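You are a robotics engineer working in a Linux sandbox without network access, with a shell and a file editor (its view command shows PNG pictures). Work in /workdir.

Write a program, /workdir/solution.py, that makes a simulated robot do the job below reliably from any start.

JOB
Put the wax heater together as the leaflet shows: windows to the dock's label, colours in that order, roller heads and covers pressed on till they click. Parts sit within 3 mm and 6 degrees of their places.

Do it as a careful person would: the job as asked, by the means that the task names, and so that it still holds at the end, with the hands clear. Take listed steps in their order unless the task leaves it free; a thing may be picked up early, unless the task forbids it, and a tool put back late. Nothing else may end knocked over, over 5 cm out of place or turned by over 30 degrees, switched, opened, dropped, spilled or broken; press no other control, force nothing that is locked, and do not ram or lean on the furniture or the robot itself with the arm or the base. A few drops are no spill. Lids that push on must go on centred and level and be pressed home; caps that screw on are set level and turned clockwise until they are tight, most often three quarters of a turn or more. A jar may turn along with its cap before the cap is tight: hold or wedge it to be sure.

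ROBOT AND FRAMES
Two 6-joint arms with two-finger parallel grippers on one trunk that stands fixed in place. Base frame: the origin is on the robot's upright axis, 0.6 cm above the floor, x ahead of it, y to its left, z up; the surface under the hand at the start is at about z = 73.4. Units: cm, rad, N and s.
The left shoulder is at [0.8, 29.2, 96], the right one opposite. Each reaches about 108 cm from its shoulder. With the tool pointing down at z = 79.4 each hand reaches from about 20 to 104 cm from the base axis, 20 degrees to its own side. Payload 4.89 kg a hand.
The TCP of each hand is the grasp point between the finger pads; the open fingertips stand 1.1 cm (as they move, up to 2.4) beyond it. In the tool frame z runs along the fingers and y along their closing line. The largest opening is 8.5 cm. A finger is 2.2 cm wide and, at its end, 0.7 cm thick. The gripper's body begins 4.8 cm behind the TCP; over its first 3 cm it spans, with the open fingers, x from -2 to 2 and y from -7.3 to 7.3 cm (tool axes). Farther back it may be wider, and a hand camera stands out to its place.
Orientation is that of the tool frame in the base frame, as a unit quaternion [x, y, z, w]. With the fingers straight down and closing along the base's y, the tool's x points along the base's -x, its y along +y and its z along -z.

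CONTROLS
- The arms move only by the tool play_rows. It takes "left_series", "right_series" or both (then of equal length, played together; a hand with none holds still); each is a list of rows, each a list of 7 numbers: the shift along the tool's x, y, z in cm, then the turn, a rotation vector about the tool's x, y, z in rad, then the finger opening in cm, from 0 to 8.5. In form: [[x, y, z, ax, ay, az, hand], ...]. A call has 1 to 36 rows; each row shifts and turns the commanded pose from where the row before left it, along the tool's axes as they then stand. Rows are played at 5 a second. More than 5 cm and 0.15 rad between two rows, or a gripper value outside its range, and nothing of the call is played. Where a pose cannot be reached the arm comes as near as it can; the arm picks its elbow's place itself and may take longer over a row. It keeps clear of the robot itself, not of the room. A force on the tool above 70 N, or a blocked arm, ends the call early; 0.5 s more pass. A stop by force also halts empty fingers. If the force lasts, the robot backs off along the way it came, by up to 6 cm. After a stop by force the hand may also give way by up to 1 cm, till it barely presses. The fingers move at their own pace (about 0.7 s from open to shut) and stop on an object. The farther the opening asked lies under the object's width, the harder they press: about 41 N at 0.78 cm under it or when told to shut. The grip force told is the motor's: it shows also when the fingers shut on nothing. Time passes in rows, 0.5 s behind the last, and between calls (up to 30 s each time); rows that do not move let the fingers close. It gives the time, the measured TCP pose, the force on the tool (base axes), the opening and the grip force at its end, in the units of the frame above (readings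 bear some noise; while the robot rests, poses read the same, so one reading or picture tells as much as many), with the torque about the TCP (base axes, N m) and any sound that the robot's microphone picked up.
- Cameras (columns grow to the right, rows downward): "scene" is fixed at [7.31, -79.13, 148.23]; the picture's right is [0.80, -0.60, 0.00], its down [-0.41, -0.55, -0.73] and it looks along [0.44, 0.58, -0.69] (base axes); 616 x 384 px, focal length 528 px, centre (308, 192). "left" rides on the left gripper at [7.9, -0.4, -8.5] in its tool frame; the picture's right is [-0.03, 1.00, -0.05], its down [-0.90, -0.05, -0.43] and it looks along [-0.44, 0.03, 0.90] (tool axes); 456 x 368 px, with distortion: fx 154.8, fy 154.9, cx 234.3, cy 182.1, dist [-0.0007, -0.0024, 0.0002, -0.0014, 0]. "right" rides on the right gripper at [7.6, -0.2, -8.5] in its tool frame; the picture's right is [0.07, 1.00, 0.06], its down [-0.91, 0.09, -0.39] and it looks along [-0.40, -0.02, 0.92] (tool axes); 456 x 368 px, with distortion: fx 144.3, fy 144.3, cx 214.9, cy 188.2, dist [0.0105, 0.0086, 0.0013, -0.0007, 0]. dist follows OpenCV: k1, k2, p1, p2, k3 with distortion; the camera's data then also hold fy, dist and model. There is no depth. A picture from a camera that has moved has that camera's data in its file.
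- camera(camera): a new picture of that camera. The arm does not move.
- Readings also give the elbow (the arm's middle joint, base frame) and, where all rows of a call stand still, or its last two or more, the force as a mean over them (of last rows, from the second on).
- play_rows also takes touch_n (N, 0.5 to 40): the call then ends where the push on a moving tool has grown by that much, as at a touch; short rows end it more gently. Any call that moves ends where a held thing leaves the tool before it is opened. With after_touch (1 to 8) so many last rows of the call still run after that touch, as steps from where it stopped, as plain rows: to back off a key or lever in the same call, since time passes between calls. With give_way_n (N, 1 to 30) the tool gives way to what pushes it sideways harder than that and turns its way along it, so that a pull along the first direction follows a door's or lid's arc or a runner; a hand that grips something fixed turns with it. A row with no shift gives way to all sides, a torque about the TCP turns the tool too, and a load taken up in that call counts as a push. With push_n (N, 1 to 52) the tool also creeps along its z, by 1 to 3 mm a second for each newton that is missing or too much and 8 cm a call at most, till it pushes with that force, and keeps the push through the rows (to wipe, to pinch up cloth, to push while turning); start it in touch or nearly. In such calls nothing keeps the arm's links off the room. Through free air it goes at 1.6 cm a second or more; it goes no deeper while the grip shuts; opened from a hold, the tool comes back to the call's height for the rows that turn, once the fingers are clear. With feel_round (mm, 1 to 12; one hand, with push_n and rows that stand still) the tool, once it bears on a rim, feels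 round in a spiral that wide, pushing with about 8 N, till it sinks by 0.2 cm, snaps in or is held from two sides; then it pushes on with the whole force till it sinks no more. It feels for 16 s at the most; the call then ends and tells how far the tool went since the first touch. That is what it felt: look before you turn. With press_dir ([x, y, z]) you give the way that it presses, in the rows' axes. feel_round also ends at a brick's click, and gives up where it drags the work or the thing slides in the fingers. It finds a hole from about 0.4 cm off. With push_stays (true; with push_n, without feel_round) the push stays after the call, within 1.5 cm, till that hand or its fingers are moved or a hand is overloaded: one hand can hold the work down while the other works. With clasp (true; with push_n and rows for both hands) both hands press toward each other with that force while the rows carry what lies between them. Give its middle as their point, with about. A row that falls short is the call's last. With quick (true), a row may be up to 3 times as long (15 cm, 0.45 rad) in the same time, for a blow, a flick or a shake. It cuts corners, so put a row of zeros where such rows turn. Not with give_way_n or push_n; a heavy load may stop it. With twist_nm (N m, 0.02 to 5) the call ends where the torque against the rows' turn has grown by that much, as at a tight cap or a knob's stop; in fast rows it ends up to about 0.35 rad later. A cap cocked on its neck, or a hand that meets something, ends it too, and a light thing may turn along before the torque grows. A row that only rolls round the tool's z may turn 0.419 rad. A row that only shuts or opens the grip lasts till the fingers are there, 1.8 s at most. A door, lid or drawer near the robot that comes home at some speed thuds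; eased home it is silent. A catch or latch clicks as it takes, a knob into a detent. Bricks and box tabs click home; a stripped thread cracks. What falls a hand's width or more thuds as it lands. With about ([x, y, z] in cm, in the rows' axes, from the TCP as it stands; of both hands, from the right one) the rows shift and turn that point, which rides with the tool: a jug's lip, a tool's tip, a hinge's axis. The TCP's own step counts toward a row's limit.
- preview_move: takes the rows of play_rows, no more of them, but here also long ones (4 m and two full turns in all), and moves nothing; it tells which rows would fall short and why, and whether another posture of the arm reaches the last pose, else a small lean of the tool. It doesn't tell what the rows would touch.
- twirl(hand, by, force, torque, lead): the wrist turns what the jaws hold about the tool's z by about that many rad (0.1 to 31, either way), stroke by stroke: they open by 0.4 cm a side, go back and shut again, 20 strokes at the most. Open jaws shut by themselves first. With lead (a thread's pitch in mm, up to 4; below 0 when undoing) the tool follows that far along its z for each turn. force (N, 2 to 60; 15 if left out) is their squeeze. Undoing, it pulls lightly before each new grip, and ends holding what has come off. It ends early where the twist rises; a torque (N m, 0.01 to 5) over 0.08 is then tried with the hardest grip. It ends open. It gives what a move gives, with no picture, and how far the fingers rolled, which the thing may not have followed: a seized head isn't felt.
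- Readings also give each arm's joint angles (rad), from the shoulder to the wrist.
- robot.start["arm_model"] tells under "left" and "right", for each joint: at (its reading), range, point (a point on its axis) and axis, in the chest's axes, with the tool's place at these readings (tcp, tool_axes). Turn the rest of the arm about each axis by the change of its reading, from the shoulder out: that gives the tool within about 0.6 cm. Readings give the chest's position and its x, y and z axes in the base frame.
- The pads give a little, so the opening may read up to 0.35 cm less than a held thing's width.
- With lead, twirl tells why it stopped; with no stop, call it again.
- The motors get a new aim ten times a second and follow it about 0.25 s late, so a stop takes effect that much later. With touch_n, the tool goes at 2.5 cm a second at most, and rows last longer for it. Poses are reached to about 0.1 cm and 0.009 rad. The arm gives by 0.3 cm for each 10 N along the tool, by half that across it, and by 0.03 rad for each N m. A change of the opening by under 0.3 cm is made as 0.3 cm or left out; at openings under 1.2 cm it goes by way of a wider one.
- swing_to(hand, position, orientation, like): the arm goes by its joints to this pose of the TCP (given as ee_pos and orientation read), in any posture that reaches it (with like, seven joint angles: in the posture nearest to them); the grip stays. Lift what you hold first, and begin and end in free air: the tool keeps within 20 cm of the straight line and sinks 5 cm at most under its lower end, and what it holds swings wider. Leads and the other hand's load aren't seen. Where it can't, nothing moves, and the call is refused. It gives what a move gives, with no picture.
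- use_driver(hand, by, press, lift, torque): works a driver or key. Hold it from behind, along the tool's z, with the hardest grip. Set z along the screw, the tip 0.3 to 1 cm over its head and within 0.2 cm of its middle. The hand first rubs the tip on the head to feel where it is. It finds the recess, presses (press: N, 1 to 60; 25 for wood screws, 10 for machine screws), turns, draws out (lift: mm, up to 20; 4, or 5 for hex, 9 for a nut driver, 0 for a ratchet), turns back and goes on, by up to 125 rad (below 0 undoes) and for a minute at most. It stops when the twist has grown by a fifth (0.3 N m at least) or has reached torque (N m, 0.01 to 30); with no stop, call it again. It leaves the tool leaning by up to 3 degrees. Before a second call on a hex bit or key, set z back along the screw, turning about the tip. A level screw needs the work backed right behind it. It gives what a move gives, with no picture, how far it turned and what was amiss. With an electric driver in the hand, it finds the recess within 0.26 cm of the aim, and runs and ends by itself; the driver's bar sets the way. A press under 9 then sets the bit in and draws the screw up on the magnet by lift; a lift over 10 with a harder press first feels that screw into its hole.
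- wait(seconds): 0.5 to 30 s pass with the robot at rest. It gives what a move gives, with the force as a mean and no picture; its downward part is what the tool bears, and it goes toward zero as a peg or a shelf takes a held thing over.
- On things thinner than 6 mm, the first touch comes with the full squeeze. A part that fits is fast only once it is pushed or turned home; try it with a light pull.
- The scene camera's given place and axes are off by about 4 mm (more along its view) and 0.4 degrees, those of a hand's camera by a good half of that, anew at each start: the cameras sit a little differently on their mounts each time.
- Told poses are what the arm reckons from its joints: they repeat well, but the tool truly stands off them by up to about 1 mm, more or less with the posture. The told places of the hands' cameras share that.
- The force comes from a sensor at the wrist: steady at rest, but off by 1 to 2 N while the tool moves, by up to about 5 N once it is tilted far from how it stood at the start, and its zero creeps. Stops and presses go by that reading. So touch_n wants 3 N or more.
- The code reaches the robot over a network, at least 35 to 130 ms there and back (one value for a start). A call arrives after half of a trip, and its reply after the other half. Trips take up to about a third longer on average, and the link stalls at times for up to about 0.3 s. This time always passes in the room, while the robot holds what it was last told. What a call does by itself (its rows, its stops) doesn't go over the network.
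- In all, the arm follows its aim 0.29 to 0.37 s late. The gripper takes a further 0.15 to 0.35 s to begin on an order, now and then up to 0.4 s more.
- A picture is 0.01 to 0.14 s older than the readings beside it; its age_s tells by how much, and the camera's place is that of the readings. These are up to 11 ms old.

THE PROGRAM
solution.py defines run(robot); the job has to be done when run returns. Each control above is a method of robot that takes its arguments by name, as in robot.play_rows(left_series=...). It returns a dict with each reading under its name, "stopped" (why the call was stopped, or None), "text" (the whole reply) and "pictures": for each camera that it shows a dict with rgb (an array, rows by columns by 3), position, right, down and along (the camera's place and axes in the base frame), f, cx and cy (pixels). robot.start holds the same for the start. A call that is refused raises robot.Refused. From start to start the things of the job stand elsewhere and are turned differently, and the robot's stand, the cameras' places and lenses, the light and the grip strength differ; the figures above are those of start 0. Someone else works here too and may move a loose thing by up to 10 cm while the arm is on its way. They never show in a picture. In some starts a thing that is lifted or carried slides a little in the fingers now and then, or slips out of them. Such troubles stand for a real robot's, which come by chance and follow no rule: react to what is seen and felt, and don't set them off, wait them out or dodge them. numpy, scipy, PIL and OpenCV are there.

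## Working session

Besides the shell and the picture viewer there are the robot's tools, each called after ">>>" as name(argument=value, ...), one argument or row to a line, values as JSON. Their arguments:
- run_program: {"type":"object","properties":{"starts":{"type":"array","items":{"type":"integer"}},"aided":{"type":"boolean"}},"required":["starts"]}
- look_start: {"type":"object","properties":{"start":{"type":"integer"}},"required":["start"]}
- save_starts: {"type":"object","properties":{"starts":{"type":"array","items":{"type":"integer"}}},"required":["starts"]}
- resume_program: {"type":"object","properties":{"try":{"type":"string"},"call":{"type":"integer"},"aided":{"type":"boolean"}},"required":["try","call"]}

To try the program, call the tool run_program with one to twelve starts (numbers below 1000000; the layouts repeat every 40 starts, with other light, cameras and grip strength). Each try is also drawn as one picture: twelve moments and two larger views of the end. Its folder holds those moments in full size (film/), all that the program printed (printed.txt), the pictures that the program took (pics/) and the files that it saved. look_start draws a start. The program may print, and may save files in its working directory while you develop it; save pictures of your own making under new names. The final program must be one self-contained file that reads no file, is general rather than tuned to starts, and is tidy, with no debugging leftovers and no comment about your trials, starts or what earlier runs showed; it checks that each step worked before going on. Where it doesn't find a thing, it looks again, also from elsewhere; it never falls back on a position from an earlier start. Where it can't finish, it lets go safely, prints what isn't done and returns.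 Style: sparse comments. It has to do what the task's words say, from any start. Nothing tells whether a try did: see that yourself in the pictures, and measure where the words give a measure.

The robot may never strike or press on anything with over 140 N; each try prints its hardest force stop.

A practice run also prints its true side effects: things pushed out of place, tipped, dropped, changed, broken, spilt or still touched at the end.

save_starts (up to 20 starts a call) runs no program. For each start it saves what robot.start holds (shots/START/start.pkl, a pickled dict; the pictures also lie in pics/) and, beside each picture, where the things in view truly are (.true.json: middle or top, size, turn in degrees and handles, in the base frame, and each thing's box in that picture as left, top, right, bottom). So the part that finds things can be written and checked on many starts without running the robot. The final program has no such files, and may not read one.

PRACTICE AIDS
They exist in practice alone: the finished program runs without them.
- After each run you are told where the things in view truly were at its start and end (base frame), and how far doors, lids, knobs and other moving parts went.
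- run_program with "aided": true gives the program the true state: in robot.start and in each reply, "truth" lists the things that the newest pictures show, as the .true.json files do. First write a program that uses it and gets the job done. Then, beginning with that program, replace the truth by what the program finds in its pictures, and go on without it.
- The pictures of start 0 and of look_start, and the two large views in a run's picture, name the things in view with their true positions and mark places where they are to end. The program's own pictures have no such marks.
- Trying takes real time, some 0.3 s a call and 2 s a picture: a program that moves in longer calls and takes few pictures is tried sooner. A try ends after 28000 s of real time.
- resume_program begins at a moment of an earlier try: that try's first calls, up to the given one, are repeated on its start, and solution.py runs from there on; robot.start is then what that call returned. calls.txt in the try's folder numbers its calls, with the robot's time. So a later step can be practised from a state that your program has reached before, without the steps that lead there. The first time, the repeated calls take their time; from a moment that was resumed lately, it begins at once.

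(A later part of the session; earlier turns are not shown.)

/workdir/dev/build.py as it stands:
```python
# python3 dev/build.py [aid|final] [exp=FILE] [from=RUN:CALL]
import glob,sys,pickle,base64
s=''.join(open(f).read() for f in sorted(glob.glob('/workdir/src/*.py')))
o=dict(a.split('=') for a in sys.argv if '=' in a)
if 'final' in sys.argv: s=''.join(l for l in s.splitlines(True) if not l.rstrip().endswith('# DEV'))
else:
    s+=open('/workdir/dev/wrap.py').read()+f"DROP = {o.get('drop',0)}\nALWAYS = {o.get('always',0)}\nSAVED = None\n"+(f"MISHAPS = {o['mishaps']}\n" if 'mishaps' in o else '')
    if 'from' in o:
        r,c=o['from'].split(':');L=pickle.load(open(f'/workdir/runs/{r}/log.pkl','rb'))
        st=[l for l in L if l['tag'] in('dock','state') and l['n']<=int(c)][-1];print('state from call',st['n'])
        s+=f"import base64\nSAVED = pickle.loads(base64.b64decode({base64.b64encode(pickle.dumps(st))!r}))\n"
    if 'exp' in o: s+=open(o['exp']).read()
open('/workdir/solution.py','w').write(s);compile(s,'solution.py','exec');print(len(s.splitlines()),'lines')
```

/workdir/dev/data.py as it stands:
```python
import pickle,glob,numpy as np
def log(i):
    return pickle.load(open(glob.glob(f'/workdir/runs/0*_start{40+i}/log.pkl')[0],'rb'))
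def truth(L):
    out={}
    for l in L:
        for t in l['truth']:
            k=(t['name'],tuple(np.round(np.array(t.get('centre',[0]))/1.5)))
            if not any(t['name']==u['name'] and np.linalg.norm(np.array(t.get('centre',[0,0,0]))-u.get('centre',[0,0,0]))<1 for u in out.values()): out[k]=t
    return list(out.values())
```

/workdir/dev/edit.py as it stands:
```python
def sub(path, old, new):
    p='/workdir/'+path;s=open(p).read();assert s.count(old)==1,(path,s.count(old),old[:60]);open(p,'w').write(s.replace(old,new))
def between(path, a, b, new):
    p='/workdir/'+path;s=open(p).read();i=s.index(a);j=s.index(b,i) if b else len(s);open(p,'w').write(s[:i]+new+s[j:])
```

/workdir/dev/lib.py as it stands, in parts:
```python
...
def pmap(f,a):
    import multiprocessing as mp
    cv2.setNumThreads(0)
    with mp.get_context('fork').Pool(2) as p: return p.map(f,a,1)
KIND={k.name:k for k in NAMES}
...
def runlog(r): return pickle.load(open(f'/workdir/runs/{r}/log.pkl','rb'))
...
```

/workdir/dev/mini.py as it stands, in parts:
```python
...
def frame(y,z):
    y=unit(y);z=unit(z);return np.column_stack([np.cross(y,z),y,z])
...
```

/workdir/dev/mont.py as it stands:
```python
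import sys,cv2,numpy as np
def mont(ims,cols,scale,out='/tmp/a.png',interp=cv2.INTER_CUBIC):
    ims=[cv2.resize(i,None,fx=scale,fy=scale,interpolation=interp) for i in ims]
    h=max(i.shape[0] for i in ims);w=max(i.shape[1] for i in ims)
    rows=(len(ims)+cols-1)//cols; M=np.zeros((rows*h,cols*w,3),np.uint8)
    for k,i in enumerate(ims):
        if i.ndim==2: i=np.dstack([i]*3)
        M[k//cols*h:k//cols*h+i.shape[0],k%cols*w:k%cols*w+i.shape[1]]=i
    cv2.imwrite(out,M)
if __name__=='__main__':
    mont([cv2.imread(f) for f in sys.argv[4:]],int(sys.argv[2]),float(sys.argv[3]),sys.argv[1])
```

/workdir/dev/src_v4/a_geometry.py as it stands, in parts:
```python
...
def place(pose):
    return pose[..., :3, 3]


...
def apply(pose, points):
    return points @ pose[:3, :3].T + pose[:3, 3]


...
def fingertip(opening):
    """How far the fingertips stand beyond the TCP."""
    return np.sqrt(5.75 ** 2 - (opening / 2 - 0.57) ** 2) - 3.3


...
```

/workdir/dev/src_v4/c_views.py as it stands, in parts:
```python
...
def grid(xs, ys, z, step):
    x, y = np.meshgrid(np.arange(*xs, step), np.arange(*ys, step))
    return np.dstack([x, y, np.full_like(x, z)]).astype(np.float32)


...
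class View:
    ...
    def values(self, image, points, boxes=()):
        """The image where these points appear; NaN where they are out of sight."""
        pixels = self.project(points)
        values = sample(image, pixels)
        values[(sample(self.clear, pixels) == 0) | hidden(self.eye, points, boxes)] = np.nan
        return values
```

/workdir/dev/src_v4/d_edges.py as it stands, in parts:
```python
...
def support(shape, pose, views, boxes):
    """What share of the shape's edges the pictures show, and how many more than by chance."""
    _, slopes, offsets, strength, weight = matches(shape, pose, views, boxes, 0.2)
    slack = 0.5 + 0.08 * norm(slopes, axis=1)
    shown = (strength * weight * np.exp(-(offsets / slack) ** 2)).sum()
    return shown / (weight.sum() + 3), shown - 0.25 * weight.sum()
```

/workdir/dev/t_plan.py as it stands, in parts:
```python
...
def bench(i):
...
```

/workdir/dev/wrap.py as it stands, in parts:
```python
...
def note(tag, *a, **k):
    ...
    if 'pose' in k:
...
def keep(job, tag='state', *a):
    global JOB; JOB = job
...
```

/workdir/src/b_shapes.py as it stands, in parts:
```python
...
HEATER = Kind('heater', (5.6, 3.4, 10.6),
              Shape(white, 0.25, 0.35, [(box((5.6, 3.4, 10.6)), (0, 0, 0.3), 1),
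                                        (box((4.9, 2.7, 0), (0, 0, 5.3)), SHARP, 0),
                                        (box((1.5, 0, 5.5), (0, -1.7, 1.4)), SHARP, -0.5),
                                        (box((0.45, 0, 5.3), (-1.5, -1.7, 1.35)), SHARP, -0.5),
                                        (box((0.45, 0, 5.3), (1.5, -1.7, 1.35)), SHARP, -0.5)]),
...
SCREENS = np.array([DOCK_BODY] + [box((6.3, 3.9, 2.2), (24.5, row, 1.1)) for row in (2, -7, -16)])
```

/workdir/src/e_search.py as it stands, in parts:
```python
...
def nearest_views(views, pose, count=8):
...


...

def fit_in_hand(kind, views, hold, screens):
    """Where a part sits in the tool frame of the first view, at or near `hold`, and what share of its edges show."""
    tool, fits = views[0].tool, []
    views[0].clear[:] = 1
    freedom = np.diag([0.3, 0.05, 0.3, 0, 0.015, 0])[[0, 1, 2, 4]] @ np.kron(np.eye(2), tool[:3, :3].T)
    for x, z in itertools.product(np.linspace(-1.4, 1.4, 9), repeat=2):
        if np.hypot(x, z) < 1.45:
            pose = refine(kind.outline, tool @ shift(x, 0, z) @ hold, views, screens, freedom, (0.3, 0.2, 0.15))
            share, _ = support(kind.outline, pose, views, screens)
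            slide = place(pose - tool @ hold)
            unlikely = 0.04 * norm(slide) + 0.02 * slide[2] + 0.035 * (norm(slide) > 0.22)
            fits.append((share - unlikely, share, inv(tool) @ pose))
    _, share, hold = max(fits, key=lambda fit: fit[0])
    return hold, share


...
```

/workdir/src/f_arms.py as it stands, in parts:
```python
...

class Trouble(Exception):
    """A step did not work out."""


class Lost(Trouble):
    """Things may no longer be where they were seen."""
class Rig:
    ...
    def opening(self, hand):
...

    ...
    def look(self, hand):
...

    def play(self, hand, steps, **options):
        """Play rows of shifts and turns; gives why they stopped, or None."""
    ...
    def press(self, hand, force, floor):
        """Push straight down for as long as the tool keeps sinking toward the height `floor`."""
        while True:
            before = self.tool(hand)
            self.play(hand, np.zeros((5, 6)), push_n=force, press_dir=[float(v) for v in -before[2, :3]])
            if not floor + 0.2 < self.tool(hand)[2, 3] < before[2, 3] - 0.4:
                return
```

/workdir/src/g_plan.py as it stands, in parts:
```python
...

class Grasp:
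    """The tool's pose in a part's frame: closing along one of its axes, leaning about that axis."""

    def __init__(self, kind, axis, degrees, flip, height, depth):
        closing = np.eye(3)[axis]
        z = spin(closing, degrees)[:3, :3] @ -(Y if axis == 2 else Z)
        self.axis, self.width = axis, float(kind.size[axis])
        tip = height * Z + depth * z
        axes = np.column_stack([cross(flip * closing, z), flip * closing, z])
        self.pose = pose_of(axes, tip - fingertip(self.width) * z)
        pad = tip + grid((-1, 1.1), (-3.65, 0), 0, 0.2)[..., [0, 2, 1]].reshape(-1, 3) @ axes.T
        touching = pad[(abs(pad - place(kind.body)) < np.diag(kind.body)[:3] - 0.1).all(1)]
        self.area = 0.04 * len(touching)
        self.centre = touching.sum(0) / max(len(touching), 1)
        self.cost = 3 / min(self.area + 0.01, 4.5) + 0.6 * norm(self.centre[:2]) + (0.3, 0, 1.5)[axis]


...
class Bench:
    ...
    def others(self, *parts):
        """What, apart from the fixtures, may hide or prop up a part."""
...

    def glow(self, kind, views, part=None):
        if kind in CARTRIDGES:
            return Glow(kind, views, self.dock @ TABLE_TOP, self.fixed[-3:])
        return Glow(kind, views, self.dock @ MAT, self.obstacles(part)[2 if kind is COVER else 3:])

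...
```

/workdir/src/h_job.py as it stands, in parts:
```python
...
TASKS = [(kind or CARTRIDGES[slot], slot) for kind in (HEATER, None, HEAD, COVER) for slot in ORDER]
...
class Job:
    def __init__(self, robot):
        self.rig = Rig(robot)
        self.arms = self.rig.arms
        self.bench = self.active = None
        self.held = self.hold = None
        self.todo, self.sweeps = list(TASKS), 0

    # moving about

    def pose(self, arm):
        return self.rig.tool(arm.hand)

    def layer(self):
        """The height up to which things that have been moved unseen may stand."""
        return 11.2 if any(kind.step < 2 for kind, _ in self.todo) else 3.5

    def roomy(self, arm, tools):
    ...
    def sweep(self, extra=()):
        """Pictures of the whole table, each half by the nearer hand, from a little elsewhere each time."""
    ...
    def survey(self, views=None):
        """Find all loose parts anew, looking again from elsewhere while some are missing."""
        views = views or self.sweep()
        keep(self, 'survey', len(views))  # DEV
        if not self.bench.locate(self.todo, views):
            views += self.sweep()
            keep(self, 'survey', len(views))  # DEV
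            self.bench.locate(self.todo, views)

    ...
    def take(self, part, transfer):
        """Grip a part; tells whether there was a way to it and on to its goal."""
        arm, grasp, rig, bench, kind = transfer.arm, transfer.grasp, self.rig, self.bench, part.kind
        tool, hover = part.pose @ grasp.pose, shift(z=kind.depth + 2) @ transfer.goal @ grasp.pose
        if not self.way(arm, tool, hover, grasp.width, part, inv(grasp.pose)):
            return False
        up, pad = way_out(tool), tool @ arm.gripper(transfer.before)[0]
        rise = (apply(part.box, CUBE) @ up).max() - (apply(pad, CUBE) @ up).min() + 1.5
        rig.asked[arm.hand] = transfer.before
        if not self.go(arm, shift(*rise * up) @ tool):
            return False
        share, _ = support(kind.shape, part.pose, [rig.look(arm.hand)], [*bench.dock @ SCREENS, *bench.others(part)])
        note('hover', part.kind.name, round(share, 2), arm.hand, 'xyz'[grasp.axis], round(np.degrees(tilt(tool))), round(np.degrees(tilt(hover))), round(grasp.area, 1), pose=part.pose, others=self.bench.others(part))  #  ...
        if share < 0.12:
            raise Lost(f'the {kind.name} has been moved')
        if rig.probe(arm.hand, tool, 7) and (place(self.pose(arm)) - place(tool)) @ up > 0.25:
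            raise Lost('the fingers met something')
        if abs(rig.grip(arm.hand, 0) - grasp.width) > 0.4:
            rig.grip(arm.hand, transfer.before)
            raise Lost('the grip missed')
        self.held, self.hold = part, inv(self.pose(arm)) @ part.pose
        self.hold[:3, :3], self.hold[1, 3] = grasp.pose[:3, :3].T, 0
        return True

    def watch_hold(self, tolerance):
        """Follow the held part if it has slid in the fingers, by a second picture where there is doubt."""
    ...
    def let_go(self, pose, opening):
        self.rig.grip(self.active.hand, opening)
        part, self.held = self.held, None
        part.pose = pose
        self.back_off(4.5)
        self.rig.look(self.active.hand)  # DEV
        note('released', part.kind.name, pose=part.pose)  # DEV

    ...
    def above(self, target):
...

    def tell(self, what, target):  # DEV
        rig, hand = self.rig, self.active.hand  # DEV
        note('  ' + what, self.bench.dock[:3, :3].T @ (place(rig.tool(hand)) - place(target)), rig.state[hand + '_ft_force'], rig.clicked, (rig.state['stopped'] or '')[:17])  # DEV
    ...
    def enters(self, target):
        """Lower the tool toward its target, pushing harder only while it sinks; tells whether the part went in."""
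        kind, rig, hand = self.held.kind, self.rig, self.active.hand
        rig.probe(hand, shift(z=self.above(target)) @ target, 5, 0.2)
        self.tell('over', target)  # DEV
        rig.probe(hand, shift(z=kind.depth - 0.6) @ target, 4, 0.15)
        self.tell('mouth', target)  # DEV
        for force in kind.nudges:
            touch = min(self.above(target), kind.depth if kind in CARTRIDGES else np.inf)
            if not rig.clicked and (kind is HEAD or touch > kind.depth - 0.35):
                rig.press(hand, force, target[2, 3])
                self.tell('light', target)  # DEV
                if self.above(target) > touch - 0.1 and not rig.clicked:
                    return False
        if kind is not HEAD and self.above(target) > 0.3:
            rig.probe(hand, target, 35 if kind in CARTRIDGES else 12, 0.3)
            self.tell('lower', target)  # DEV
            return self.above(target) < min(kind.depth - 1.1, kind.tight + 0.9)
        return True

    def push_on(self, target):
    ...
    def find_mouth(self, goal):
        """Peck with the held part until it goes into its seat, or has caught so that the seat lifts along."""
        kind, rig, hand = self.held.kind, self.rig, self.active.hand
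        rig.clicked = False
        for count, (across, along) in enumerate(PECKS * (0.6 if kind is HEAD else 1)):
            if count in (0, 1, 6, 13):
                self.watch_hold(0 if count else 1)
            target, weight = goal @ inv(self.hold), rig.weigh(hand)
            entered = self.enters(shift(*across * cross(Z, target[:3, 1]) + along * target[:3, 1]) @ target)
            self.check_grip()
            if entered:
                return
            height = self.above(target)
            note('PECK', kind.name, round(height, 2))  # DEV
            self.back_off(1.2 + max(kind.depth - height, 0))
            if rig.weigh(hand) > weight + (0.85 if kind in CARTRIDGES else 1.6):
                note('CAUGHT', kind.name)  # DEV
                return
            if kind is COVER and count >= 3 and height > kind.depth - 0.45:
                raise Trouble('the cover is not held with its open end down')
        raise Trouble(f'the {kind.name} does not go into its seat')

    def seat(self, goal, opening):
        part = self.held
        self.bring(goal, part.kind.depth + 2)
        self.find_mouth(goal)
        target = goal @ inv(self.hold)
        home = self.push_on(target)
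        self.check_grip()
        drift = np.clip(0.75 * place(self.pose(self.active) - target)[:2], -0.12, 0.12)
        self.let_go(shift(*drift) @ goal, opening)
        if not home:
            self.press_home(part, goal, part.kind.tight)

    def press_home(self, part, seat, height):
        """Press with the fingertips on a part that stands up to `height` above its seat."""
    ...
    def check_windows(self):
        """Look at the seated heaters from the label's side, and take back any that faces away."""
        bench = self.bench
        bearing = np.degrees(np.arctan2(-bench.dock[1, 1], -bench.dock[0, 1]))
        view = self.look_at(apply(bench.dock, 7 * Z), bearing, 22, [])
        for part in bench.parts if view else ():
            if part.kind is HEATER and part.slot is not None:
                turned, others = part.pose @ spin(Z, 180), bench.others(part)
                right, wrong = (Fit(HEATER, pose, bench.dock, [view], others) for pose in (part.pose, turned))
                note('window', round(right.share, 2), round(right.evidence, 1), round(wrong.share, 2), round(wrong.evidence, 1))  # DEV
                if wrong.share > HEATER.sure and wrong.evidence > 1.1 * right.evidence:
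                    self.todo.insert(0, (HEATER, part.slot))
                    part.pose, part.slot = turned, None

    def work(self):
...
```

View /tmp/m.png

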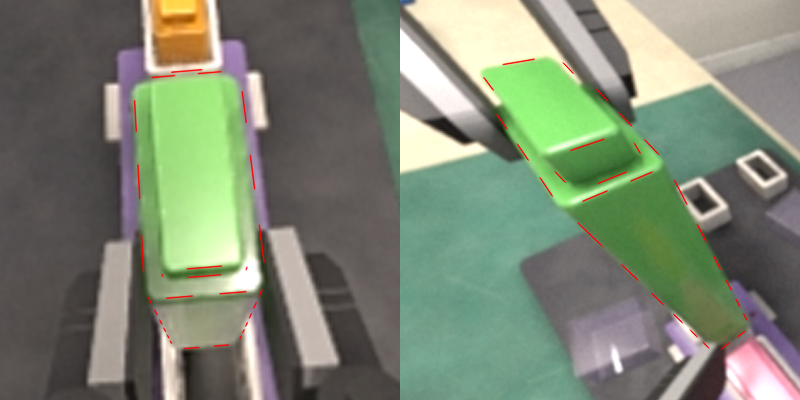

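```bash
cd /workdir; time python3 dev/t_seated.py 2>&1 | cut -c1-190 | grep -E "^(rel|sur) [01]"; cat > /tmp/t2.py <<'E'
import glob,re,collections,numpy as np
D=collections.defaultdict(list)
for f in glob.glob('/workdir/runs/019*/notes.txt')+glob.glob('/workdir/runs/02*/notes.txt'):
    k=None
    for l in open(f):
        m=re.match(r'\d+ carried (\w+ ?[a-z]*)',l)
        if m:k=m[1].split()[-1]
        m=re.match(r'(\d+)   (\w+) \[([^\]]*)\]',l)
        if m:
            p=np.array(m[3].split(),float);D[k,m[2]].append((np.hypot(*p[:2]),p[2],f[14:-10],m[1]))
for k in sorted(D):
    if k[1]=='over':continue
    a=D[k];print(k,len(a),'side',np.percentile([x[0] for x in a],[50,90,99]).round(2),[(round(float(x[0]),2),x[2],x[3]) for x in sorted(a)[-2:]],'z',np.percentile([x[1] for x in a],[0,1,10,50,100]).round(2))
E
python3 /tmp/t2.py
```

```text
rel 0 1 125 [0.47 0.53 0.61 0.7  0.77 0.79 0.81] [('025_start93', 120, 0.47, 6.1), ('020_start34', 96, 0.51, 6.9)]
rel 1 1 123 [0.   0.14 0.26 0.43 0.58 0.64 0.66] [('025_start98', 262, 0.0, -3.5), ('020_start33', 302, 0.1, -1.6)]
rel 1 0 125 [0.   0.   0.   0.   0.04 0.09 0.25] [('021_start26', 173, 0.25, 0.8), ('019_start22', 127, 0.1, -1.6)]
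sur 0 1 26 [0.65 0.66 0.68 0.74 0.78 0.78 0.78] [('025_start98', 164, 0.65, 53.5), ('025_start98', 164, 0.67, 59.1)]
sur 0 0 156 [0.04 0.04 0.06 0.08 0.11 0.12 0.14] [('021_start20', 47, 0.14, -19.8), ('020_start37', 110, 0.13, -10.3)]
sur 1 1 84 [0.   0.   0.01 0.46 0.62 0.67 0.7 ] [('025_start98', 773, 0.0, -7.3), ('025_start98', 594, 0.0, -7.5)]
sur 1 0 26 [0.   0.   0.   0.   0.07 0.11 0.15] [('020_start37', 309, 0.15, -4.5), ('021_start9', 163, 0.08, -9.6)]
('cartridge', 'light') 1 side [0.09 0.09 0.09] [(0.09, '021_start9', '211')] z [7.91 7.91 7.91 7.91 7.91]
('cartridge', 'lower') 122 side [0.08 0.13 0.17] [(0.18, '019_start27', '149'), (0.82, '025_start98', '251')] z [0.19 0.26 0.37 0.7  6.67]
('cartridge', 'mouth') 123 side [0.04 0.08 0.12] [(0.12, '019_start25', '165'), (0.14, '025_start91', '162')] z [7.52 7.56 7.64 7.67 7.92]
('cartridge', 'press') 124 side [0.13 0.18 0.24] [(0.24, '021_start9', '244'), (2.41, '025_start98', '258')] z [-0.25 -0.22 -0.12 -0.08  0.18]
('cover', 'light') 19 side [0.07 0.12 0.13] [(0.13, '020_start32', '430'), (0.13, '025_start92', '442')] z [4.68 4.7  4.82 5.02 5.09]
('cover', 'lower') 122 side [0.04 0.08 0.14] [(0.15, '019_start23', '353'), (0.16, '021_start4', '508')] z [0.01 0.01 0.05 0.12 4.68]
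('cover', 'mouth') 141 side [0.05 0.1  0.16] [(0.16, '021_start4', '507'), (0.17, '021_start26', '424')] z [4.34 4.34 4.4  4.49 5.12]
('cover', 'press') 129 side [0.07 0.12 0.36] [(0.42, '020_start32', '519'), (0.44, '020_start32', '517')] z [-0.92 -0.43 -0.11 -0.03  4.54]
('head', 'light') 249 side [0.07 0.14 0.21] [(0.22, '025_start92', '411'), (0.3, '020_start31', '322')] z [-2.88 -0.27 -0.1   0.28  1.71]
('head', 'mouth') 132 side [0.04 0.09 0.12] [(0.13, '019_start25', '305'), (0.13, '025_start98', '401')] z [0.24 0.49 0.61 0.69 1.77]
('head', 'press') 21 side [0.14 0.29 0.43] [(0.34, '020_start31', '323'), (0.45, '021_start12', '386')] z [-0.91 -0.84 -0.49 -0.11  1.18]
('heater', 'light') 8 side [0.05 0.08 0.09] [(0.08, '025_start95', '92'), (0.09, '021_start7', '78')] z [-0.08 -0.08 -0.07 -0.04  0.03]
('heater', 'lower') 117 side [0.04 0.07 0.11] [(0.11, '019_start23', '92'), (0.11, '021_start9', '183')] z [-0.06 -0.05 -0.04  0.    0.63]
('heater', 'mouth') 125 side [0.04 0.07 0.11] [(0.12, '020_start31', '138'), (0.13, '024_start80', '94')] z [1.61 1.62 1.67 1.77 2.17]
('heater', 'press') 125 side [0.06 0.09 0.12] [(0.13, '025_start94', '70'), (0.14, '021_start9', '184')] z [-0.25 -0.16 -0.08 -0.06  0.61]
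real	0m32.233s
user	0m54.666s
sys	0m2.303s
```

```bash
cd /workdir; cat >> dev/t_seated.py <<'E'
print(sorted((round(float(r[3]),2),r[5][4:]) for r in R if r[:3]==('sur',1,1))[:22])
E
python3 dev/t_seated.py 2>&1 | tail -1; cat dev/edit.py; cat dev/mock.py | head -70
```

```text
[(0.0, 'start98'), (0.0, 'start98'), (0.0, 'start98'), (0.0, 'start98'), (0.0, 'start98'), (0.0, 'start98'), (0.01, 'start98'), (0.01, 'start98'), (0.01, 'start98'), (0.01, 'start98'), (0.01, 'start98'), (0.01, 'start98'), (0.01, 'start98'), (0.01, 'start98'), (0.01, 'start98'), (0.15, 'start12'), (0.17, 'start12'), (0.36, 'start17'), (0.37, 'start37'), (0.37, 'start80'), (0.38, 'start86'), (0.39, 'start28')]
def sub(path, old, new):
    p='/workdir/'+path;s=open(p).read();assert s.count(old)==1,(path,s.count(old),old[:60]);open(p,'w').write(s.replace(old,new))
def between(path, a, b, new):
    p='/workdir/'+path;s=open(p).read();i=s.index(a);j=s.index(b,i) if b else len(s);open(p,'w').write(s[:i]+new+s[j:])
# kinematic mock: python3 dev/mock.py [layouts]
import os;os.environ['OPENBLAS_NUM_THREADS']='1'
src=open('/workdir/dev/t_plan.py').read();exec(src[:src.index('def one')])
OUT=[]
def note(tag,*a,**k): OUT.append((tag,*a))
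def keep(j): pass
def restore(j): return False
def hazard(B,p):
    x,y,z=apply(inv(B.dock),p).T;return z/10+8*np.exp(np.minimum((.8*z+2-np.minimum(y+24.8,x+53))/4,1))
class MRig:
    def __init__(s,B):
        s.arms=B.arms;s.T={a.hand:a.park for a in s.arms};s.asked=dict.fromkeys(HANDS,OPEN);s.clicked=False;s.state={'left_ft_force':0,'right_ft_force':0,'stopped':None};s.rows=0;s.risk=[];s.w=0;s.legs=[]
    def tool(s,h): return s.T[h]
    def opening(s,h): return s.asked[h] or s.w
    def look(s,h): v=F();v.eye=apply(s.T[h],s.arms[HANDS.index(h)].eye);return v
    def grip(s,h,o): s.asked[h]=o;return s.opening(h)
    def play(s,*a): pass
    def weigh(s,h): return 0
    def give_way(s,*a): pass
    def follow(s,arm,W):
        if s.job.held and arm is s.job.active: s.legs.append(len(W))
        for w in W:
            n=int(arm.length(s.T[arm.hand],w))+3;s.rows+=n
            if s.job.held and arm is s.job.active: s.risk+=list(hazard(s.job.bench,place(arm.tool(np.linspace(arm.stance(s.T[arm.hand]),arm.stance(w),n))@s.job.hold)))
            s.T[arm.hand]=w
    def probe(s,h,g,*a): s.T[h]=g;return False
    def press(s,h,f,z): s.clicked=True
support=lambda *a:(1,1)
fit_in_hand=lambda k,v,h,s:(h,1);ALWAYS=1
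class F: share=1
def examine(k,P,*a): f=F();f.pose=P;return f,9
_route=route;ST=[0,0,0.]
def route(*a,**k):
    t=time.time();w=_route(*a,**k);ST[w is None]+=1;ST[2]+=time.time()-t;return w
class MJob(Job):
    def __init__(s,B):
        s.rig=MRig(B);s.rig.job=s;s.arms=B.arms;s.bench=B;s.active=s.held=s.hold=s.seen=None;s.todo=list(TASKS);s.phantoms=[];s.sweeps=0
    def survey(s,*a): OUT.append(('sweep',len(s.sweep())))
    def check_windows(s): pass
    def take(s,p,t): s.rig.w=t.grasp.width;return Job.take(s,p,t)
MISHAPS=1
def one(i):
    OUT.clear();ST[:]=0,0,0;J=MJob(bench(i));t0=time.time();J.survey()
    try: J.work()
    except Trouble as t: OUT.append(('STOP',t))
    o=' '.join(f"{a[3][0]}{a[4]}{a[5]}/{a[6]}" if a[0]=='hover' else f'v{a[2]}' if a[0]=='inspect' else ' '.join(map(str,a)) for a in OUT if a[0].isupper() or (a[0]=='hover' and os.environ.get('V')) or (a[0]=='inspect' and a[2]<3) or (a[0]=='sweep' and a[1]<12))
    o+=' X '+' '.join(str(a[3]) if a[2]>1 else '--' for a in OUT if a[0]=='across')
    return f'{i}: left {len(J.todo)} rows {J.rig.rows} risk {np.mean(J.rig.risk):.1f}x{len(J.rig.risk)} legs {np.mean(J.rig.legs):.1f} routes {ST[0]}/{ST[1]} {ST[2]:.0f}s cpu {time.time()-t0:.0f}s {o}'
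if __name__=='__main__':
    [grasps(k) for k in NAMES]
    print('\n'.join(pmap(one,[int(a) for a in sys.argv[1:]] or range(40))))
```

```bash
cd /workdir; cat > /tmp/t3.py <<'E'
exec(open('/workdir/dev/lib.py').read())
def area(kind,hold,w):
    pad=apply(inv(hold),fingertip(w)*Z+grid((-1, 1.1), (-3.65, 0), 0, 0.2)[..., [0, 2, 1]].reshape(-1, 3))
    return .04*(abs(pad - place(kind.body)) < np.diag(kind.body)[:3] - 0.1).all(1).sum()
def one(r):
    L=runlog(r[14:]);R=[]
    for i,l in enumerate(L):
        if l['tag']=='SLID':
            a=[p for p in L[:i] if p['tag']=='across'][-1];c=[p for p in L[:i] if p['tag']=='carried'][-1];k=KIND[l['a'][0]]
            tool=c['pose']@inv(a['hold']);h=inv(tool)@l['pose']
            nx=[]
            for p in L[i+1:]:
                if p['tag']=='state':break
                if p['tag'].isupper(): nx.append(p['tag'])
            R.append((round(float(area(k,h,c['a'][1])),1),round(float(area(k,a['hold'],c['a'][1])),1),round(float(norm(place(h-a['hold']))),2),k.name,r[14:],l['n'],nx[:3]))
    return R
for r in sorted(sum(pmap(one,sorted(glob.glob('/workdir/runs/019*')+glob.glob('/workdir/runs/02[0145]*'))),[]))[:14]: print(*r)
E
python3 /tmp/t3.py
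```

```text
1.0 2.7 0.78 roller head 021_start9 435 []
1.2 2.2 0.56 yellow cartridge 019_start21 238 []
1.2 3.0 1.57 green cartridge 025_start98 247 []
1.2 4.0 1.25 yellow cartridge 024_start80 170 []
2.7 2.4 0.24 roller head 025_start90 274 []
2.7 2.8 0.49 roller head 021_start12 380 ['PRESSED', 'TROUBLE']
2.7 4.0 0.49 green cartridge 025_start94 149 []
2.8 2.6 0.29 roller head 020_start29 228 []
3.0 3.3 0.82 roller head 021_start12 685 ['PRESSED']
3.1 2.6 0.23 roller head 020_start31 270 []
3.1 3.1 0.1 roller head 019_start17 336 ['PECK']
3.1 3.3 0.09 cover 025_start92 450 ['PECK', 'PECK', 'PECK']
3.1 4.0 0.32 yellow cartridge 025_start92 204 []
3.3 3.2 0.08 roller head 021_start12 640 ['PECK', 'PECK', 'PECK']
```

```bash
cd /workdir; cp -r src dev/src_v5; cat > /tmp/e.py <<'E'
exec(open('/workdir/dev/edit.py').read())
sub('src/e_search.py','def fit_in_hand(kind, views, hold, screens):','def fit_in_hand(kind, views, hold, screens, rounds=3):')
sub('src/e_search.py','''    _, share, hold = max(fits, key=lambda fit: fit[0])
    return hold, share
''','''    _, share, seen = max(fits, key=lambda fit: fit[0])
    if rounds > 1 and norm(place(seen - hold)) > 0.9:
        return fit_in_hand(kind, views, seen, screens, rounds - 1)
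    return seen, share
''')
sub('src/g_plan.py','''class Grasp:
''','''def contact(kind, tool, width):
    """Area and middle of what a pad covers of a part, given the tool's pose in the part's frame."""
    pad = apply(tool, fingertip(width) * Z + grid((-1, 1.1), (-3.65, 0), 0, 0.2)[..., [0, 2, 1]].reshape(-1, 3))
    touching = pad[(abs(pad - place(kind.body)) < np.diag(kind.body)[:3] - 0.1).all(1)]
    return 0.04 * len(touching), touching.sum(0) / max(len(touching), 1)


class Grasp:
''')
between('src/g_plan.py','        pad = tip + grid(','        self.cost = 3 / min','        self.area, self.centre = contact(kind, self.pose, self.width)\n')
sub('src/g_plan.py','''    def glow(self, kind, views, part=None):
''','''    def shown(self, part, views):
        """The share of a part's edges that the pictures show where it is thought to be."""
        return support(part.kind.shape, part.pose, views, [*self.dock @ SCREENS, *self.others(part)])[0]

    def unseated(self, views):
        """The heaters and cartridges that should be on top of their stacks, but don't show there."""
        stacked = sorted((part for part in self.parts if part.slot is not None), key=lambda part: part.kind.step)
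        tops = {part.slot: part for part in stacked}.values()
        return [part for part in tops
                if not part.kind.clicks and self.shown(part, nearest_views(views, part.pose) or views) < 0.1]

    def glow(self, kind, views, part=None):
''')
J='src/h_job.py'
sub(J,'''        share, _ = support(kind.shape, part.pose, [rig.look(arm.hand)], [*bench.dock @ SCREENS, *bench.others(part)])
''','''        share = bench.shown(part, [rig.look(arm.hand)])
''')
sub(J,'''        views = views or self.sweep()
        keep(''','''        views = views or self.sweep()
        for part in self.bench.unseated(views):
            self.redo(part)
        keep(''')
sub(J,'''    # moving about
''','''    def redo(self, part):
        note('REDO', part.kind.name, part.slot)  # DEV
        self.todo = [task for task in TASKS if task in self.todo or task == (part.kind, part.slot)]
        part.slot = None

    # moving about
''')
sub(J,'''                    self.todo.insert(0, (HEATER, part.slot))
                    part.pose, part.slot = turned, None
''','''                    part.pose = turned
                    self.redo(part)
''')
sub(J,'''    def tell(self, what, target):''','''    def astray(self, target):
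        """Whether the tool has been forced sideways, as by a part that tips."""
        return norm(place(self.pose(self.active) - target)[:2]) > 0.6

    def tell(self, what, target):''')
sub(J,'''            return self.above(target) < min(kind.depth - 1.1, kind.tight + 0.9)
        return True
''','''            return self.above(target) < min(kind.depth - 1.1, kind.tight + 0.9) and not self.astray(target)
        if self.above(target) < -1.2 and not rig.clicked:
            raise Lost(f'there is no seat under the {kind.name}')
        return True
''')
sub(J,'''                self.watch_hold(0 if count else 1)
''','''                self.watch_hold(0 if count else 1)
            if contact(kind, inv(self.hold), rig.opening(hand))[0] < 0.8:
                raise Trouble(f'the {kind.name} is barely held')
''')
sub(J,'''        if not home:
            self.press_home(''','''        if not home or not (part.kind.clicks or self.bench.shown(part, [self.rig.look(self.active.hand)]) > 0.27):
            self.press_home(''')
sub(J,'''        self.rig.look(self.active.hand)  # DEV
''','''        if part.kind.clicks: self.rig.look(self.active.hand)  # DEV
''')
sub('src/f_arms.py','''        """Push straight down for as long as the tool keeps sinking toward the height `floor`."""
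        while True:
            before = self.tool(hand)
            self.play(hand, np.zeros((5, 6)), push_n=force, press_dir=[float(v) for v in -before[2, :3]])
''','''        """Push straight down for as long as the tool keeps sinking toward the height `floor`."""
        start = self.tool(hand)
        while True:
            before = self.tool(hand)
            self.play(hand, np.zeros((5, 6)), push_n=force, press_dir=[float(v) for v in -before[2, :3]])
            if strayed(self.tool(hand), start) and not self.clicked:
                raise Lost('the push went astray')
''')
sub('src/f_arms.py','''class Trouble(Exception):''','''def strayed(tool, aim):
    """Whether a tool that was to go straight down has been forced aside, as by a part that tips."""
    return norm(place(tool - aim)[:2]) > 0.65


class Trouble(Exception):''')
between(J,'    def astray(self, target):','    def tell(self','')
sub(J,'''            return self.above(target) < min(kind.depth - 1.1, kind.tight + 0.9) and not self.astray(target)
''','''            inside = self.above(target) < min(kind.depth - 1.1, kind.tight + 0.9)
            return inside and not strayed(rig.tool(hand), target)
''')
E
python3 /tmp/e.py; python3 dev/build.py final; python3 dev/lint.py; cat dev/wrap.py | head -90; grep -n "^24[0-9]\|^25[0-2]" runs/025_start98/calls.txt | cut -c1-110
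```

```text
1891 lines
attrs never read set()
undefined run {'trouble'}
undefined play {'refusal'}
undefined work {'trouble'}
False False


import pickle, time, traceback
np.set_printoptions(precision=2, suppress=True, linewidth=170)
JOB = None; LOG = []; OUT = []; T0 = time.time()
TN = {'heater': 'cartridge heater', 'roller head': 'roller head', 'cover': 'dust cover', **{k.name: k.name.replace(' ', ' wax ') for k in CARTRIDGES}}
class Spy:
    def __init__(s, r): s.r = r; s.start = s.last = r.start; s.Refused = r.Refused; s.n = 0
    def play_rows(s, **k):
        key = [a for a in k if 'series' in a][0]; rows = k[key]
        drop = DROP and JOB and JOB.held and len(k) == 1 and len(rows) > 9 and rows[0][6] == 0 and DICE.random() < DROP * len(rows) / 36
        if drop:
            i = DICE.integers(1, len(rows) - 3); w = min(s.last[key.split('_')[0] + '_opening'] + 1.5, 8.5)
            i = min(i, 27); k[key] = rows[:i] + [[*r[:6], w] for r in rows[i:i + 4]] + [[0.] * 6 + [w]] * 2 + [[0.] * 7] * 3
        s.n += 1; s.last = s.r.play_rows(**k)
        if drop: note('drop', JOB.held.kind.name, int(i), len(rows)); s.last['stopped'] = s.last['stopped'] or 'test drop'
        LOG.append(dict(tag='rows', n=s.n, args=k, state={a: b for a, b in s.last.items() if a not in ('pictures', 'truth')}))
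        h = [l for l in s.last['text'].splitlines() if 'heard' in l and 'snap' not in l]
        if h: note('HEARD', h)
        return s.last
    def camera(s, camera):
        s.n += 1; r = s.r.camera(camera=camera)
        LOG.append(dict(tag='pic', n=s.n, cam=camera, pic=r['pictures'][camera], truth=r.get('truth') or [], state={a: b for a, b in s.last.items() if a not in ('pictures', 'truth', 'text', 'arm_model')}))
        return r
    def __getattr__(s, a): s.n += 1; return getattr(s.r, a)
def true_near(name, pose, back=1):
    T = [t for l in [l for l in LOG if l['tag'] == 'pic'][-back:] for t in l['truth'] if t['name'] == TN[name]]
    return min(T, key=lambda t: norm(place(pose) - t['centre'])) if T else None
def note(tag, *a, **k):
    LOG.append(dict(tag=tag, n=SPY.n, a=[x if isinstance(x, (str, int, float, list, np.ndarray)) else str(x) for x in a], **k)); e = ''
    if 'pose' in k:
        t = true_near(a[0], k['pose'], {'found': 12, 'inspect': 3}.get(tag, 1)); P = k['pose']
        if t: e = f" | true-est {np.array(t['centre']) - place(P)} yaw {(t['yaw'] - np.degrees(np.arctan2(P[1, 0], P[0, 0])) + 90) % 180 - 90:.1f} tilt {t['tilt']}/{np.degrees(np.arccos(np.clip(P[2, 2], -1, 1))):.0f}"
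    OUT.append(f"{SPY.n} {tag} {' '.join(map(str, a))}{e}".replace('np.float64', '')); open('notes.txt', 'w').write('\n'.join(OUT) + '\n')
KINDS = {k.name: k for k in (HEATER, HEAD, COVER, *CARTRIDGES)}
def keep(job, tag='state', *a):
    global JOB; JOB = job
    note(tag, len(job.todo), *a, dock=job.bench.dock, fixed=job.bench.fixed, cameras={h: dict(vars(c)) for h, c in job.rig.cameras.items()}, asked=dict(job.rig.asked),
         parts=[(p.kind.name, p.pose, p.slot) for p in job.bench.parts], todo=[(k.name, s) for k, s in job.todo], active=job.active and job.active.hand)
def restore(job):
    S = SAVED
    if not S: return False
    job.bench = Bench(job.arms, S['dock'], None); job.bench.fixed = S['fixed']; job.rig.asked = S['asked']
    for h, c in S['cameras'].items(): vars(job.rig.cameras[h]).update(c)
    for k, P, s in S['parts']: job.bench.parts.append(Part(KINDS[k], P)); job.bench.parts[-1].slot = s
    job.todo = [(KINDS[k], s) for k, s in S['todo']]; job.active = S['active'] and job.arms[HANDS.index(S['active'])]
    note('dock', dock=S['dock'], cameras=S['cameras'])
    return True
real_run = run
def run(robot):
    global SPY, DICE
    SPY = Spy(robot); DICE = np.random.default_rng(int(abs(sum(robot.start['left_ee_pos'])) * 100))
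    if SAVED: SPY.start = SPY.last = SPY.wait(seconds=.5)
    try: real_run(SPY)
    except Exception: note('CRASH', traceback.format_exc()); print(traceback.format_exc()[-600:])
    pickle.dump(LOG, open('log.pkl', 'wb'))
    print('clock', SPY.last['clock'], 'real', round(time.time() - T0), 'cpu', round(time.process_time()), *[o[:50] for o in OUT if o.split()[1] in ('TROUBLE', 'CRASH') and 'test drop' not in o][:3], sep=' ')
240:240 509.3 s play_rows
241:241 511.4 s play_rows
242:242 518.8 s play_rows
243:243 518.8 s camera
244:244 523.7 s play_rows
245:245 525.4 s play_rows
246:246 525.4 s camera
247:247 531.2 s play_rows
248:248 533.6 s play_rows
249:249 535.8 s play_rows
250:250 540.0 s play_rows
251:251 542.6 s play_rows
252:252 544.4 s play_rows
```

```bash
cd /workdir; grep -n -E "^(32[0-9]|33[0-9]|42[0-9]|43[0-9]|44[0-3]|47[0-9]|48[0-9]|49[0-9]) " runs/025_start92/notes.txt | grep -v "over \[" | cut -c1-150; python3 dev/build.py from=025_start98:229
```

```text
108:320   light [-0.01  0.04  0.42] [-3.0, 0.7, 16.9] False 
109:321   light [ 0.01  0.03 -0.03] [-3.0, 0.4, 23.8] True 
110:325 released roller head | true-est [-0.07 -0.04 -0.01] yaw 0.2 tilt 1/0
111:325 state 4
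112:333 inspect roller head 4 0.67 6.48 | true-est [ 0.03 -0.03  0.09] yaw 0.3 tilt 90/88
113:333 MOVE roller head 0.25
114:335 hover roller head 0.67 left z 15 15 2.3 | true-est [ 0.03 -0.03  0.09] yaw 0.3 tilt 90/88
115:338 TROUBLE the grip missed
137:423 inspect cover 4 0.39 0.07 | true-est [-0.1   0.02  0.07] yaw -0.5 tilt 99/82
138:431 inspect cover 8 0.42 0.46 | true-est [-0.07  0.02  0.05] yaw -0.6 tilt 99/82
139:433 hover cover 0.31 right x 13 75 3.3 | true-est [-0.07  0.02  0.05] yaw -0.6 tilt 99/82
140:438 carried cover 5.6 0.61 0.6 | true-est [-0.1   0.03 -0.03] yaw -0.5 tilt 179/0
142:441   mouth [-0.04 -0.08  5.12] [0.5, 0.6, 3.1] False stopped in row 17
143:442   light [-0.02 -0.13  5.09] [0.7, 0.7, 10.8] False 
144:442 PECK cover 5.09
160:471 TROUBLE the cover is not held with its open end down
161:474 carried cover 5.6 0.61 0.5 | true-est [-0.13 -0.02  0.05] yaw 0.2 tilt 179/0
162:478 across cover 2 14 0.64 0.6 | true-est [-0.06  0.09 -0.01] yaw 0.2 tilt 179/0
163:478 SLID cover | true-est [-0.06  0.09 -0.01] yaw 0.2 tilt 179/0
164:485 released cover | true-est [-0.03 -0.09 -0.06] yaw 0.2 tilt 90/90
165:485 state 3
166:493 inspect cover 4 0.53 2.46 | true-est [-0.02  0.05 -0.06] yaw 0.3 tilt 90/90
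167:496 hover cover 0.36 left x 22 68 5.4 | true-est [-0.02  0.05 -0.06] yaw 0.3 tilt 90/90
state from call 229
1984 lines
```

>>> resume_program(
  try="runs/025_start98",
  call=229,
  aided=true,
)

```text
start 98: the program ran to its end; ended at 2097 s after 795 calls; force stops 0; side effects: none; picture: runs/026_start98/film.png
truly, at the start (base frame, cm): cartridge heater middle [48.3, 27.2, 78.8], turned -20.0 degrees; yellow wax cartridge middle [82.9, -40.0, 74.6], turned -173.0 degrees; cartridge heater middle [46.5, 15.2, 80.0], turned -71.0 degrees; pink wax cartridge middle [85.0, -19.3, 80.3], turned 123.0 degrees; cartridge heater middle [53.4, 20.2, 80.0], turned -147.0 degrees; green wax cartridge middle [95.1, -29.9, 75.8], turned 122.0 degrees; roller head middle [41.7, 11.6, 75.8], turned -10.0 degrees; dust cover middle [84.2, -7.7, 76.4], turned 109.0 degrees; roller head middle [53.7, -8.7, 75.8], turned -61.0 degrees; dust cover middle [59.5, -15.5, 76.4], turned 24.0 degrees; roller head middle [66.6, 22.8, 75.8], turned -13.0 degrees; dust cover middle [65.9, -20.4, 76.4], turned 47.0 degrees; towel middle [71.9, 44.5, 76.0], its own corners [[78.5, 52.8, 75.7], [80.7, 42.3, 73.8], [80.4, 43.5, 74.4], [60.1, 51.7, 74.6]], 23% lying open; black job board middle [66.2, -2.4, 75.2], turned -57.0 degrees; heater dock middle [69.9, 0.1, 76.5], turned -57.0 degrees; wax heater leaflet middle [94.1, 15.9, 86.8], turned -46.0 degrees
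truly, at the end (base frame, cm): cartridge heater middle [70.0, 0.2, 81.2], turned -57.0 degrees; yellow wax cartridge middle [65.8, 6.4, 83.9], turned -57.0 degrees; cartridge heater middle [65.8, 6.4, 81.2], turned -57.0 degrees; pink wax cartridge middle [70.0, 0.2, 83.9], turned 123.0 degrees; cartridge heater middle [74.2, -6.2, 81.2], turned -57.0 degrees; green wax cartridge middle [74.3, -6.2, 83.9], turned -57.0 degrees; roller head middle [70.0, 0.2, 90.2], turned -57.0 degrees; dust cover middle [84.1, -7.7, 76.4], turned 109.0 degrees; roller head middle [65.8, 6.4, 90.2], turned 123.0 degrees; dust cover middle [65.8, 6.4, 89.3], turned 123.0 degrees; roller head middle [74.2, -6.2, 90.2], turned 124.0 degrees; dust cover middle [70.0, 0.2, 89.3], turned 123.0 degrees
Not done: cover 3
clock 2097.5 real 1868 cpu 154 16 TROUBLE stopped in row 11 (right hand): the hel 88 TROUBLE stopped in row 14 (right hand): the hel 203 TROUBLE stopped in row 11 (left hand): the hel
```

```bash
cd /workdir; grep -E "^[0-9]+ ([A-Z]|state|inspect cover|found cover|hover cover)" runs/026_start98/notes.txt | cut -c1-125 | tail -70
```

```text
203 TROUBLE stopped in row 11 (left hand): the held thing left the tool; the commanded pose is now the measured one
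230 found cover 0.5 | true-est [-0.09 -0.01 -0.05] yaw -0.1 tilt 90/90
230 found cover 0.5 | true-est [ 0.08 -0.03 -0.05] yaw -89.9 tilt 90/90
230 found cover 0.5 | true-est [-0.09 -0.01 -0.05] yaw 0.2 tilt 90/90
230 state 4
260 state 3
268 inspect cover 4 0.55 1.8 | true-est [ 0.02 -0.   -0.05] yaw -0.3 tilt 90/90
268 MOVE cover 0.25
270 hover cover 0.58 right z 0 0 6.2 | true-est [ 0.02 -0.   -0.05] yaw -0.3 tilt 90/90
271 TROUBLE the fingers met something
300 found cover 0.49 | true-est [-0.03  0.01 -0.05] yaw -0.3 tilt 90/90
300 found cover 0.43 | true-est [-0.11 -0.01 -0.05] yaw -0.0 tilt 90/90
300 found cover 0.52 0.3 0.62 | true-est [ 0.08 -0.01 -0.05] yaw -89.7 tilt 90/90
300 state 3
309 inspect cover 4 0.49 2.22 | true-est [-0.04  0.03 -0.05] yaw -0.5 tilt 90/90
311 hover cover 0.36 right x 45 45 5.8 | true-est [-0.04  0.03 -0.05] yaw -0.5 tilt 90/90
318 SLID cover | true-est [-0.07 -0.08  0.  ] yaw -0.3 tilt 1/2
327 state 2
335 inspect cover 4 0.5 2.94 | true-est [ 0.05  0.05 -0.05] yaw 0.3 tilt 90/90
338 hover cover 0.41 right x 45 45 4.6 | true-est [ 0.05  0.05 -0.05] yaw 0.3 tilt 90/90
351 state 1
359 inspect cover 4 0.55 0.85 | true-est [ 0.    0.   -0.05] yaw -0.1 tilt 90/90
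367 inspect cover 8 0.52 1.05 | true-est [ 0.01  0.03 -0.05] yaw 0.0 tilt 90/90
367 MOVE cover 0.25
370 hover cover 0.48 right z 0 0 6.2 | true-est [ 0.01  0.03 -0.05] yaw 0.0 tilt 90/90
371 TROUBLE the fingers met something
399 found cover 0.52 0.3 0.47 | true-est [ 0.08 -0.02 -0.05] yaw 0.2 tilt 90/90
424 found cover 0.53 0.3 0.5 | true-est [ 0.06 -0.03 -0.05] yaw 89.9 tilt 90/90
424 state 1
432 inspect cover 4 0.53 0.94 | true-est [-0.   -0.04 -0.05] yaw -0.2 tilt 90/90
440 inspect cover 8 0.5 1.35 | true-est [ 0.01 -0.04 -0.05] yaw 0.1 tilt 90/90
440 MOVE cover 0.25
442 hover cover 0.55 right z 0 0 6.2 | true-est [ 0.01 -0.04 -0.05] yaw 0.1 tilt 90/90
443 TROUBLE the fingers met something
472 found cover 0.7 0.3 0.7 | true-est [-3.7   5.77 -1.47] yaw -0.1 tilt 0/3
472 state 1
481 inspect cover 4 0.26 0.05 | true-est [-3.03  5.05 -0.96] yaw -0.1 tilt 0/176
481 TROUBLE the cover is not where it was seen
508 found cover 0.32 0.3 0.5 | true-est [-4.89 12.53 -0.52] yaw 4.6 tilt 0/88
533 found cover 0.31 0.3 0.39 | true-est [-4.22  6.73 -5.31] yaw 2.2 tilt 0/8
533 state 1
541 inspect cover 4 0.24 0.0 | true-est [ 8.16 -1.82 -0.05] yaw 14.2 tilt 90/90
541 TROUBLE the cover is not where it was seen
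568 found cover 0.7 0.3 0.55 | true-est [-3.55  5.84 -1.44] yaw 0.1 tilt 0/3
568 state 1
578 inspect cover 4 0.26 0.0 | true-est [10.22 -2.03 -1.15] yaw 14.2 tilt 90/90
578 TROUBLE the cover is not where it was seen
606 found cover 0.5 0.3 0.29 | true-est [ 0.02  0.   -0.05] yaw -89.8 tilt 90/90
631 found cover 0.51 0.3 0.33 | true-est [ 0.   -0.01 -0.05] yaw -0.2 tilt 90/90
631 state 1
639 inspect cover 4 0.56 0.86 | true-est [-0.06  0.01 -0.05] yaw -0.3 tilt 90/90
647 inspect cover 8 0.53 1.03 | true-est [-0.05  0.04 -0.05] yaw -0.1 tilt 90/90
647 MOVE cover 0.25
650 hover cover 0.55 right z 0 0 6.2 | true-est [-0.05  0.04 -0.05] yaw -0.1 tilt 90/90
651 TROUBLE the fingers met something
679 found cover 0.54 0.3 0.2 | true-est [-0.01 -0.01 -0.05] yaw -89.8 tilt 90/90
706 found cover 0.52 0.3 0.2 | true-est [-0.01 -0.02 -0.05] yaw 0.1 tilt 90/90
706 state 1
714 inspect cover 4 0.56 1.23 | true-est [-0.07 -0.01 -0.05] yaw -0.4 tilt 90/90
714 MOVE cover 0.25
716 hover cover 0.57 right z 0 0 6.2 | true-est [-0.07 -0.01 -0.05] yaw -0.4 tilt 90/90
717 TROUBLE the fingers met something
746 found cover 0.52 0.3 0.02 | true-est [-0.01 -0.02 -0.05] yaw 89.8 tilt 90/90
771 found cover 0.54 0.3 0.06 | true-est [-0.01 -0.   -0.05] yaw -89.9 tilt 90/90
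771 state 1
779 inspect cover 4 0.5 0.97 | true-est [-0.07 -0.04 -0.05] yaw -0.8 tilt 90/90
787 inspect cover 8 0.48 1.28 | true-est [-0.07  0.03 -0.05] yaw -0.2 tilt 90/90
787 MOVE cover 0.25
790 hover cover 0.51 right z 0 0 6.2 | true-est [-0.07  0.03 -0.05] yaw -0.2 tilt 90/90
791 TROUBLE the fingers met something
```

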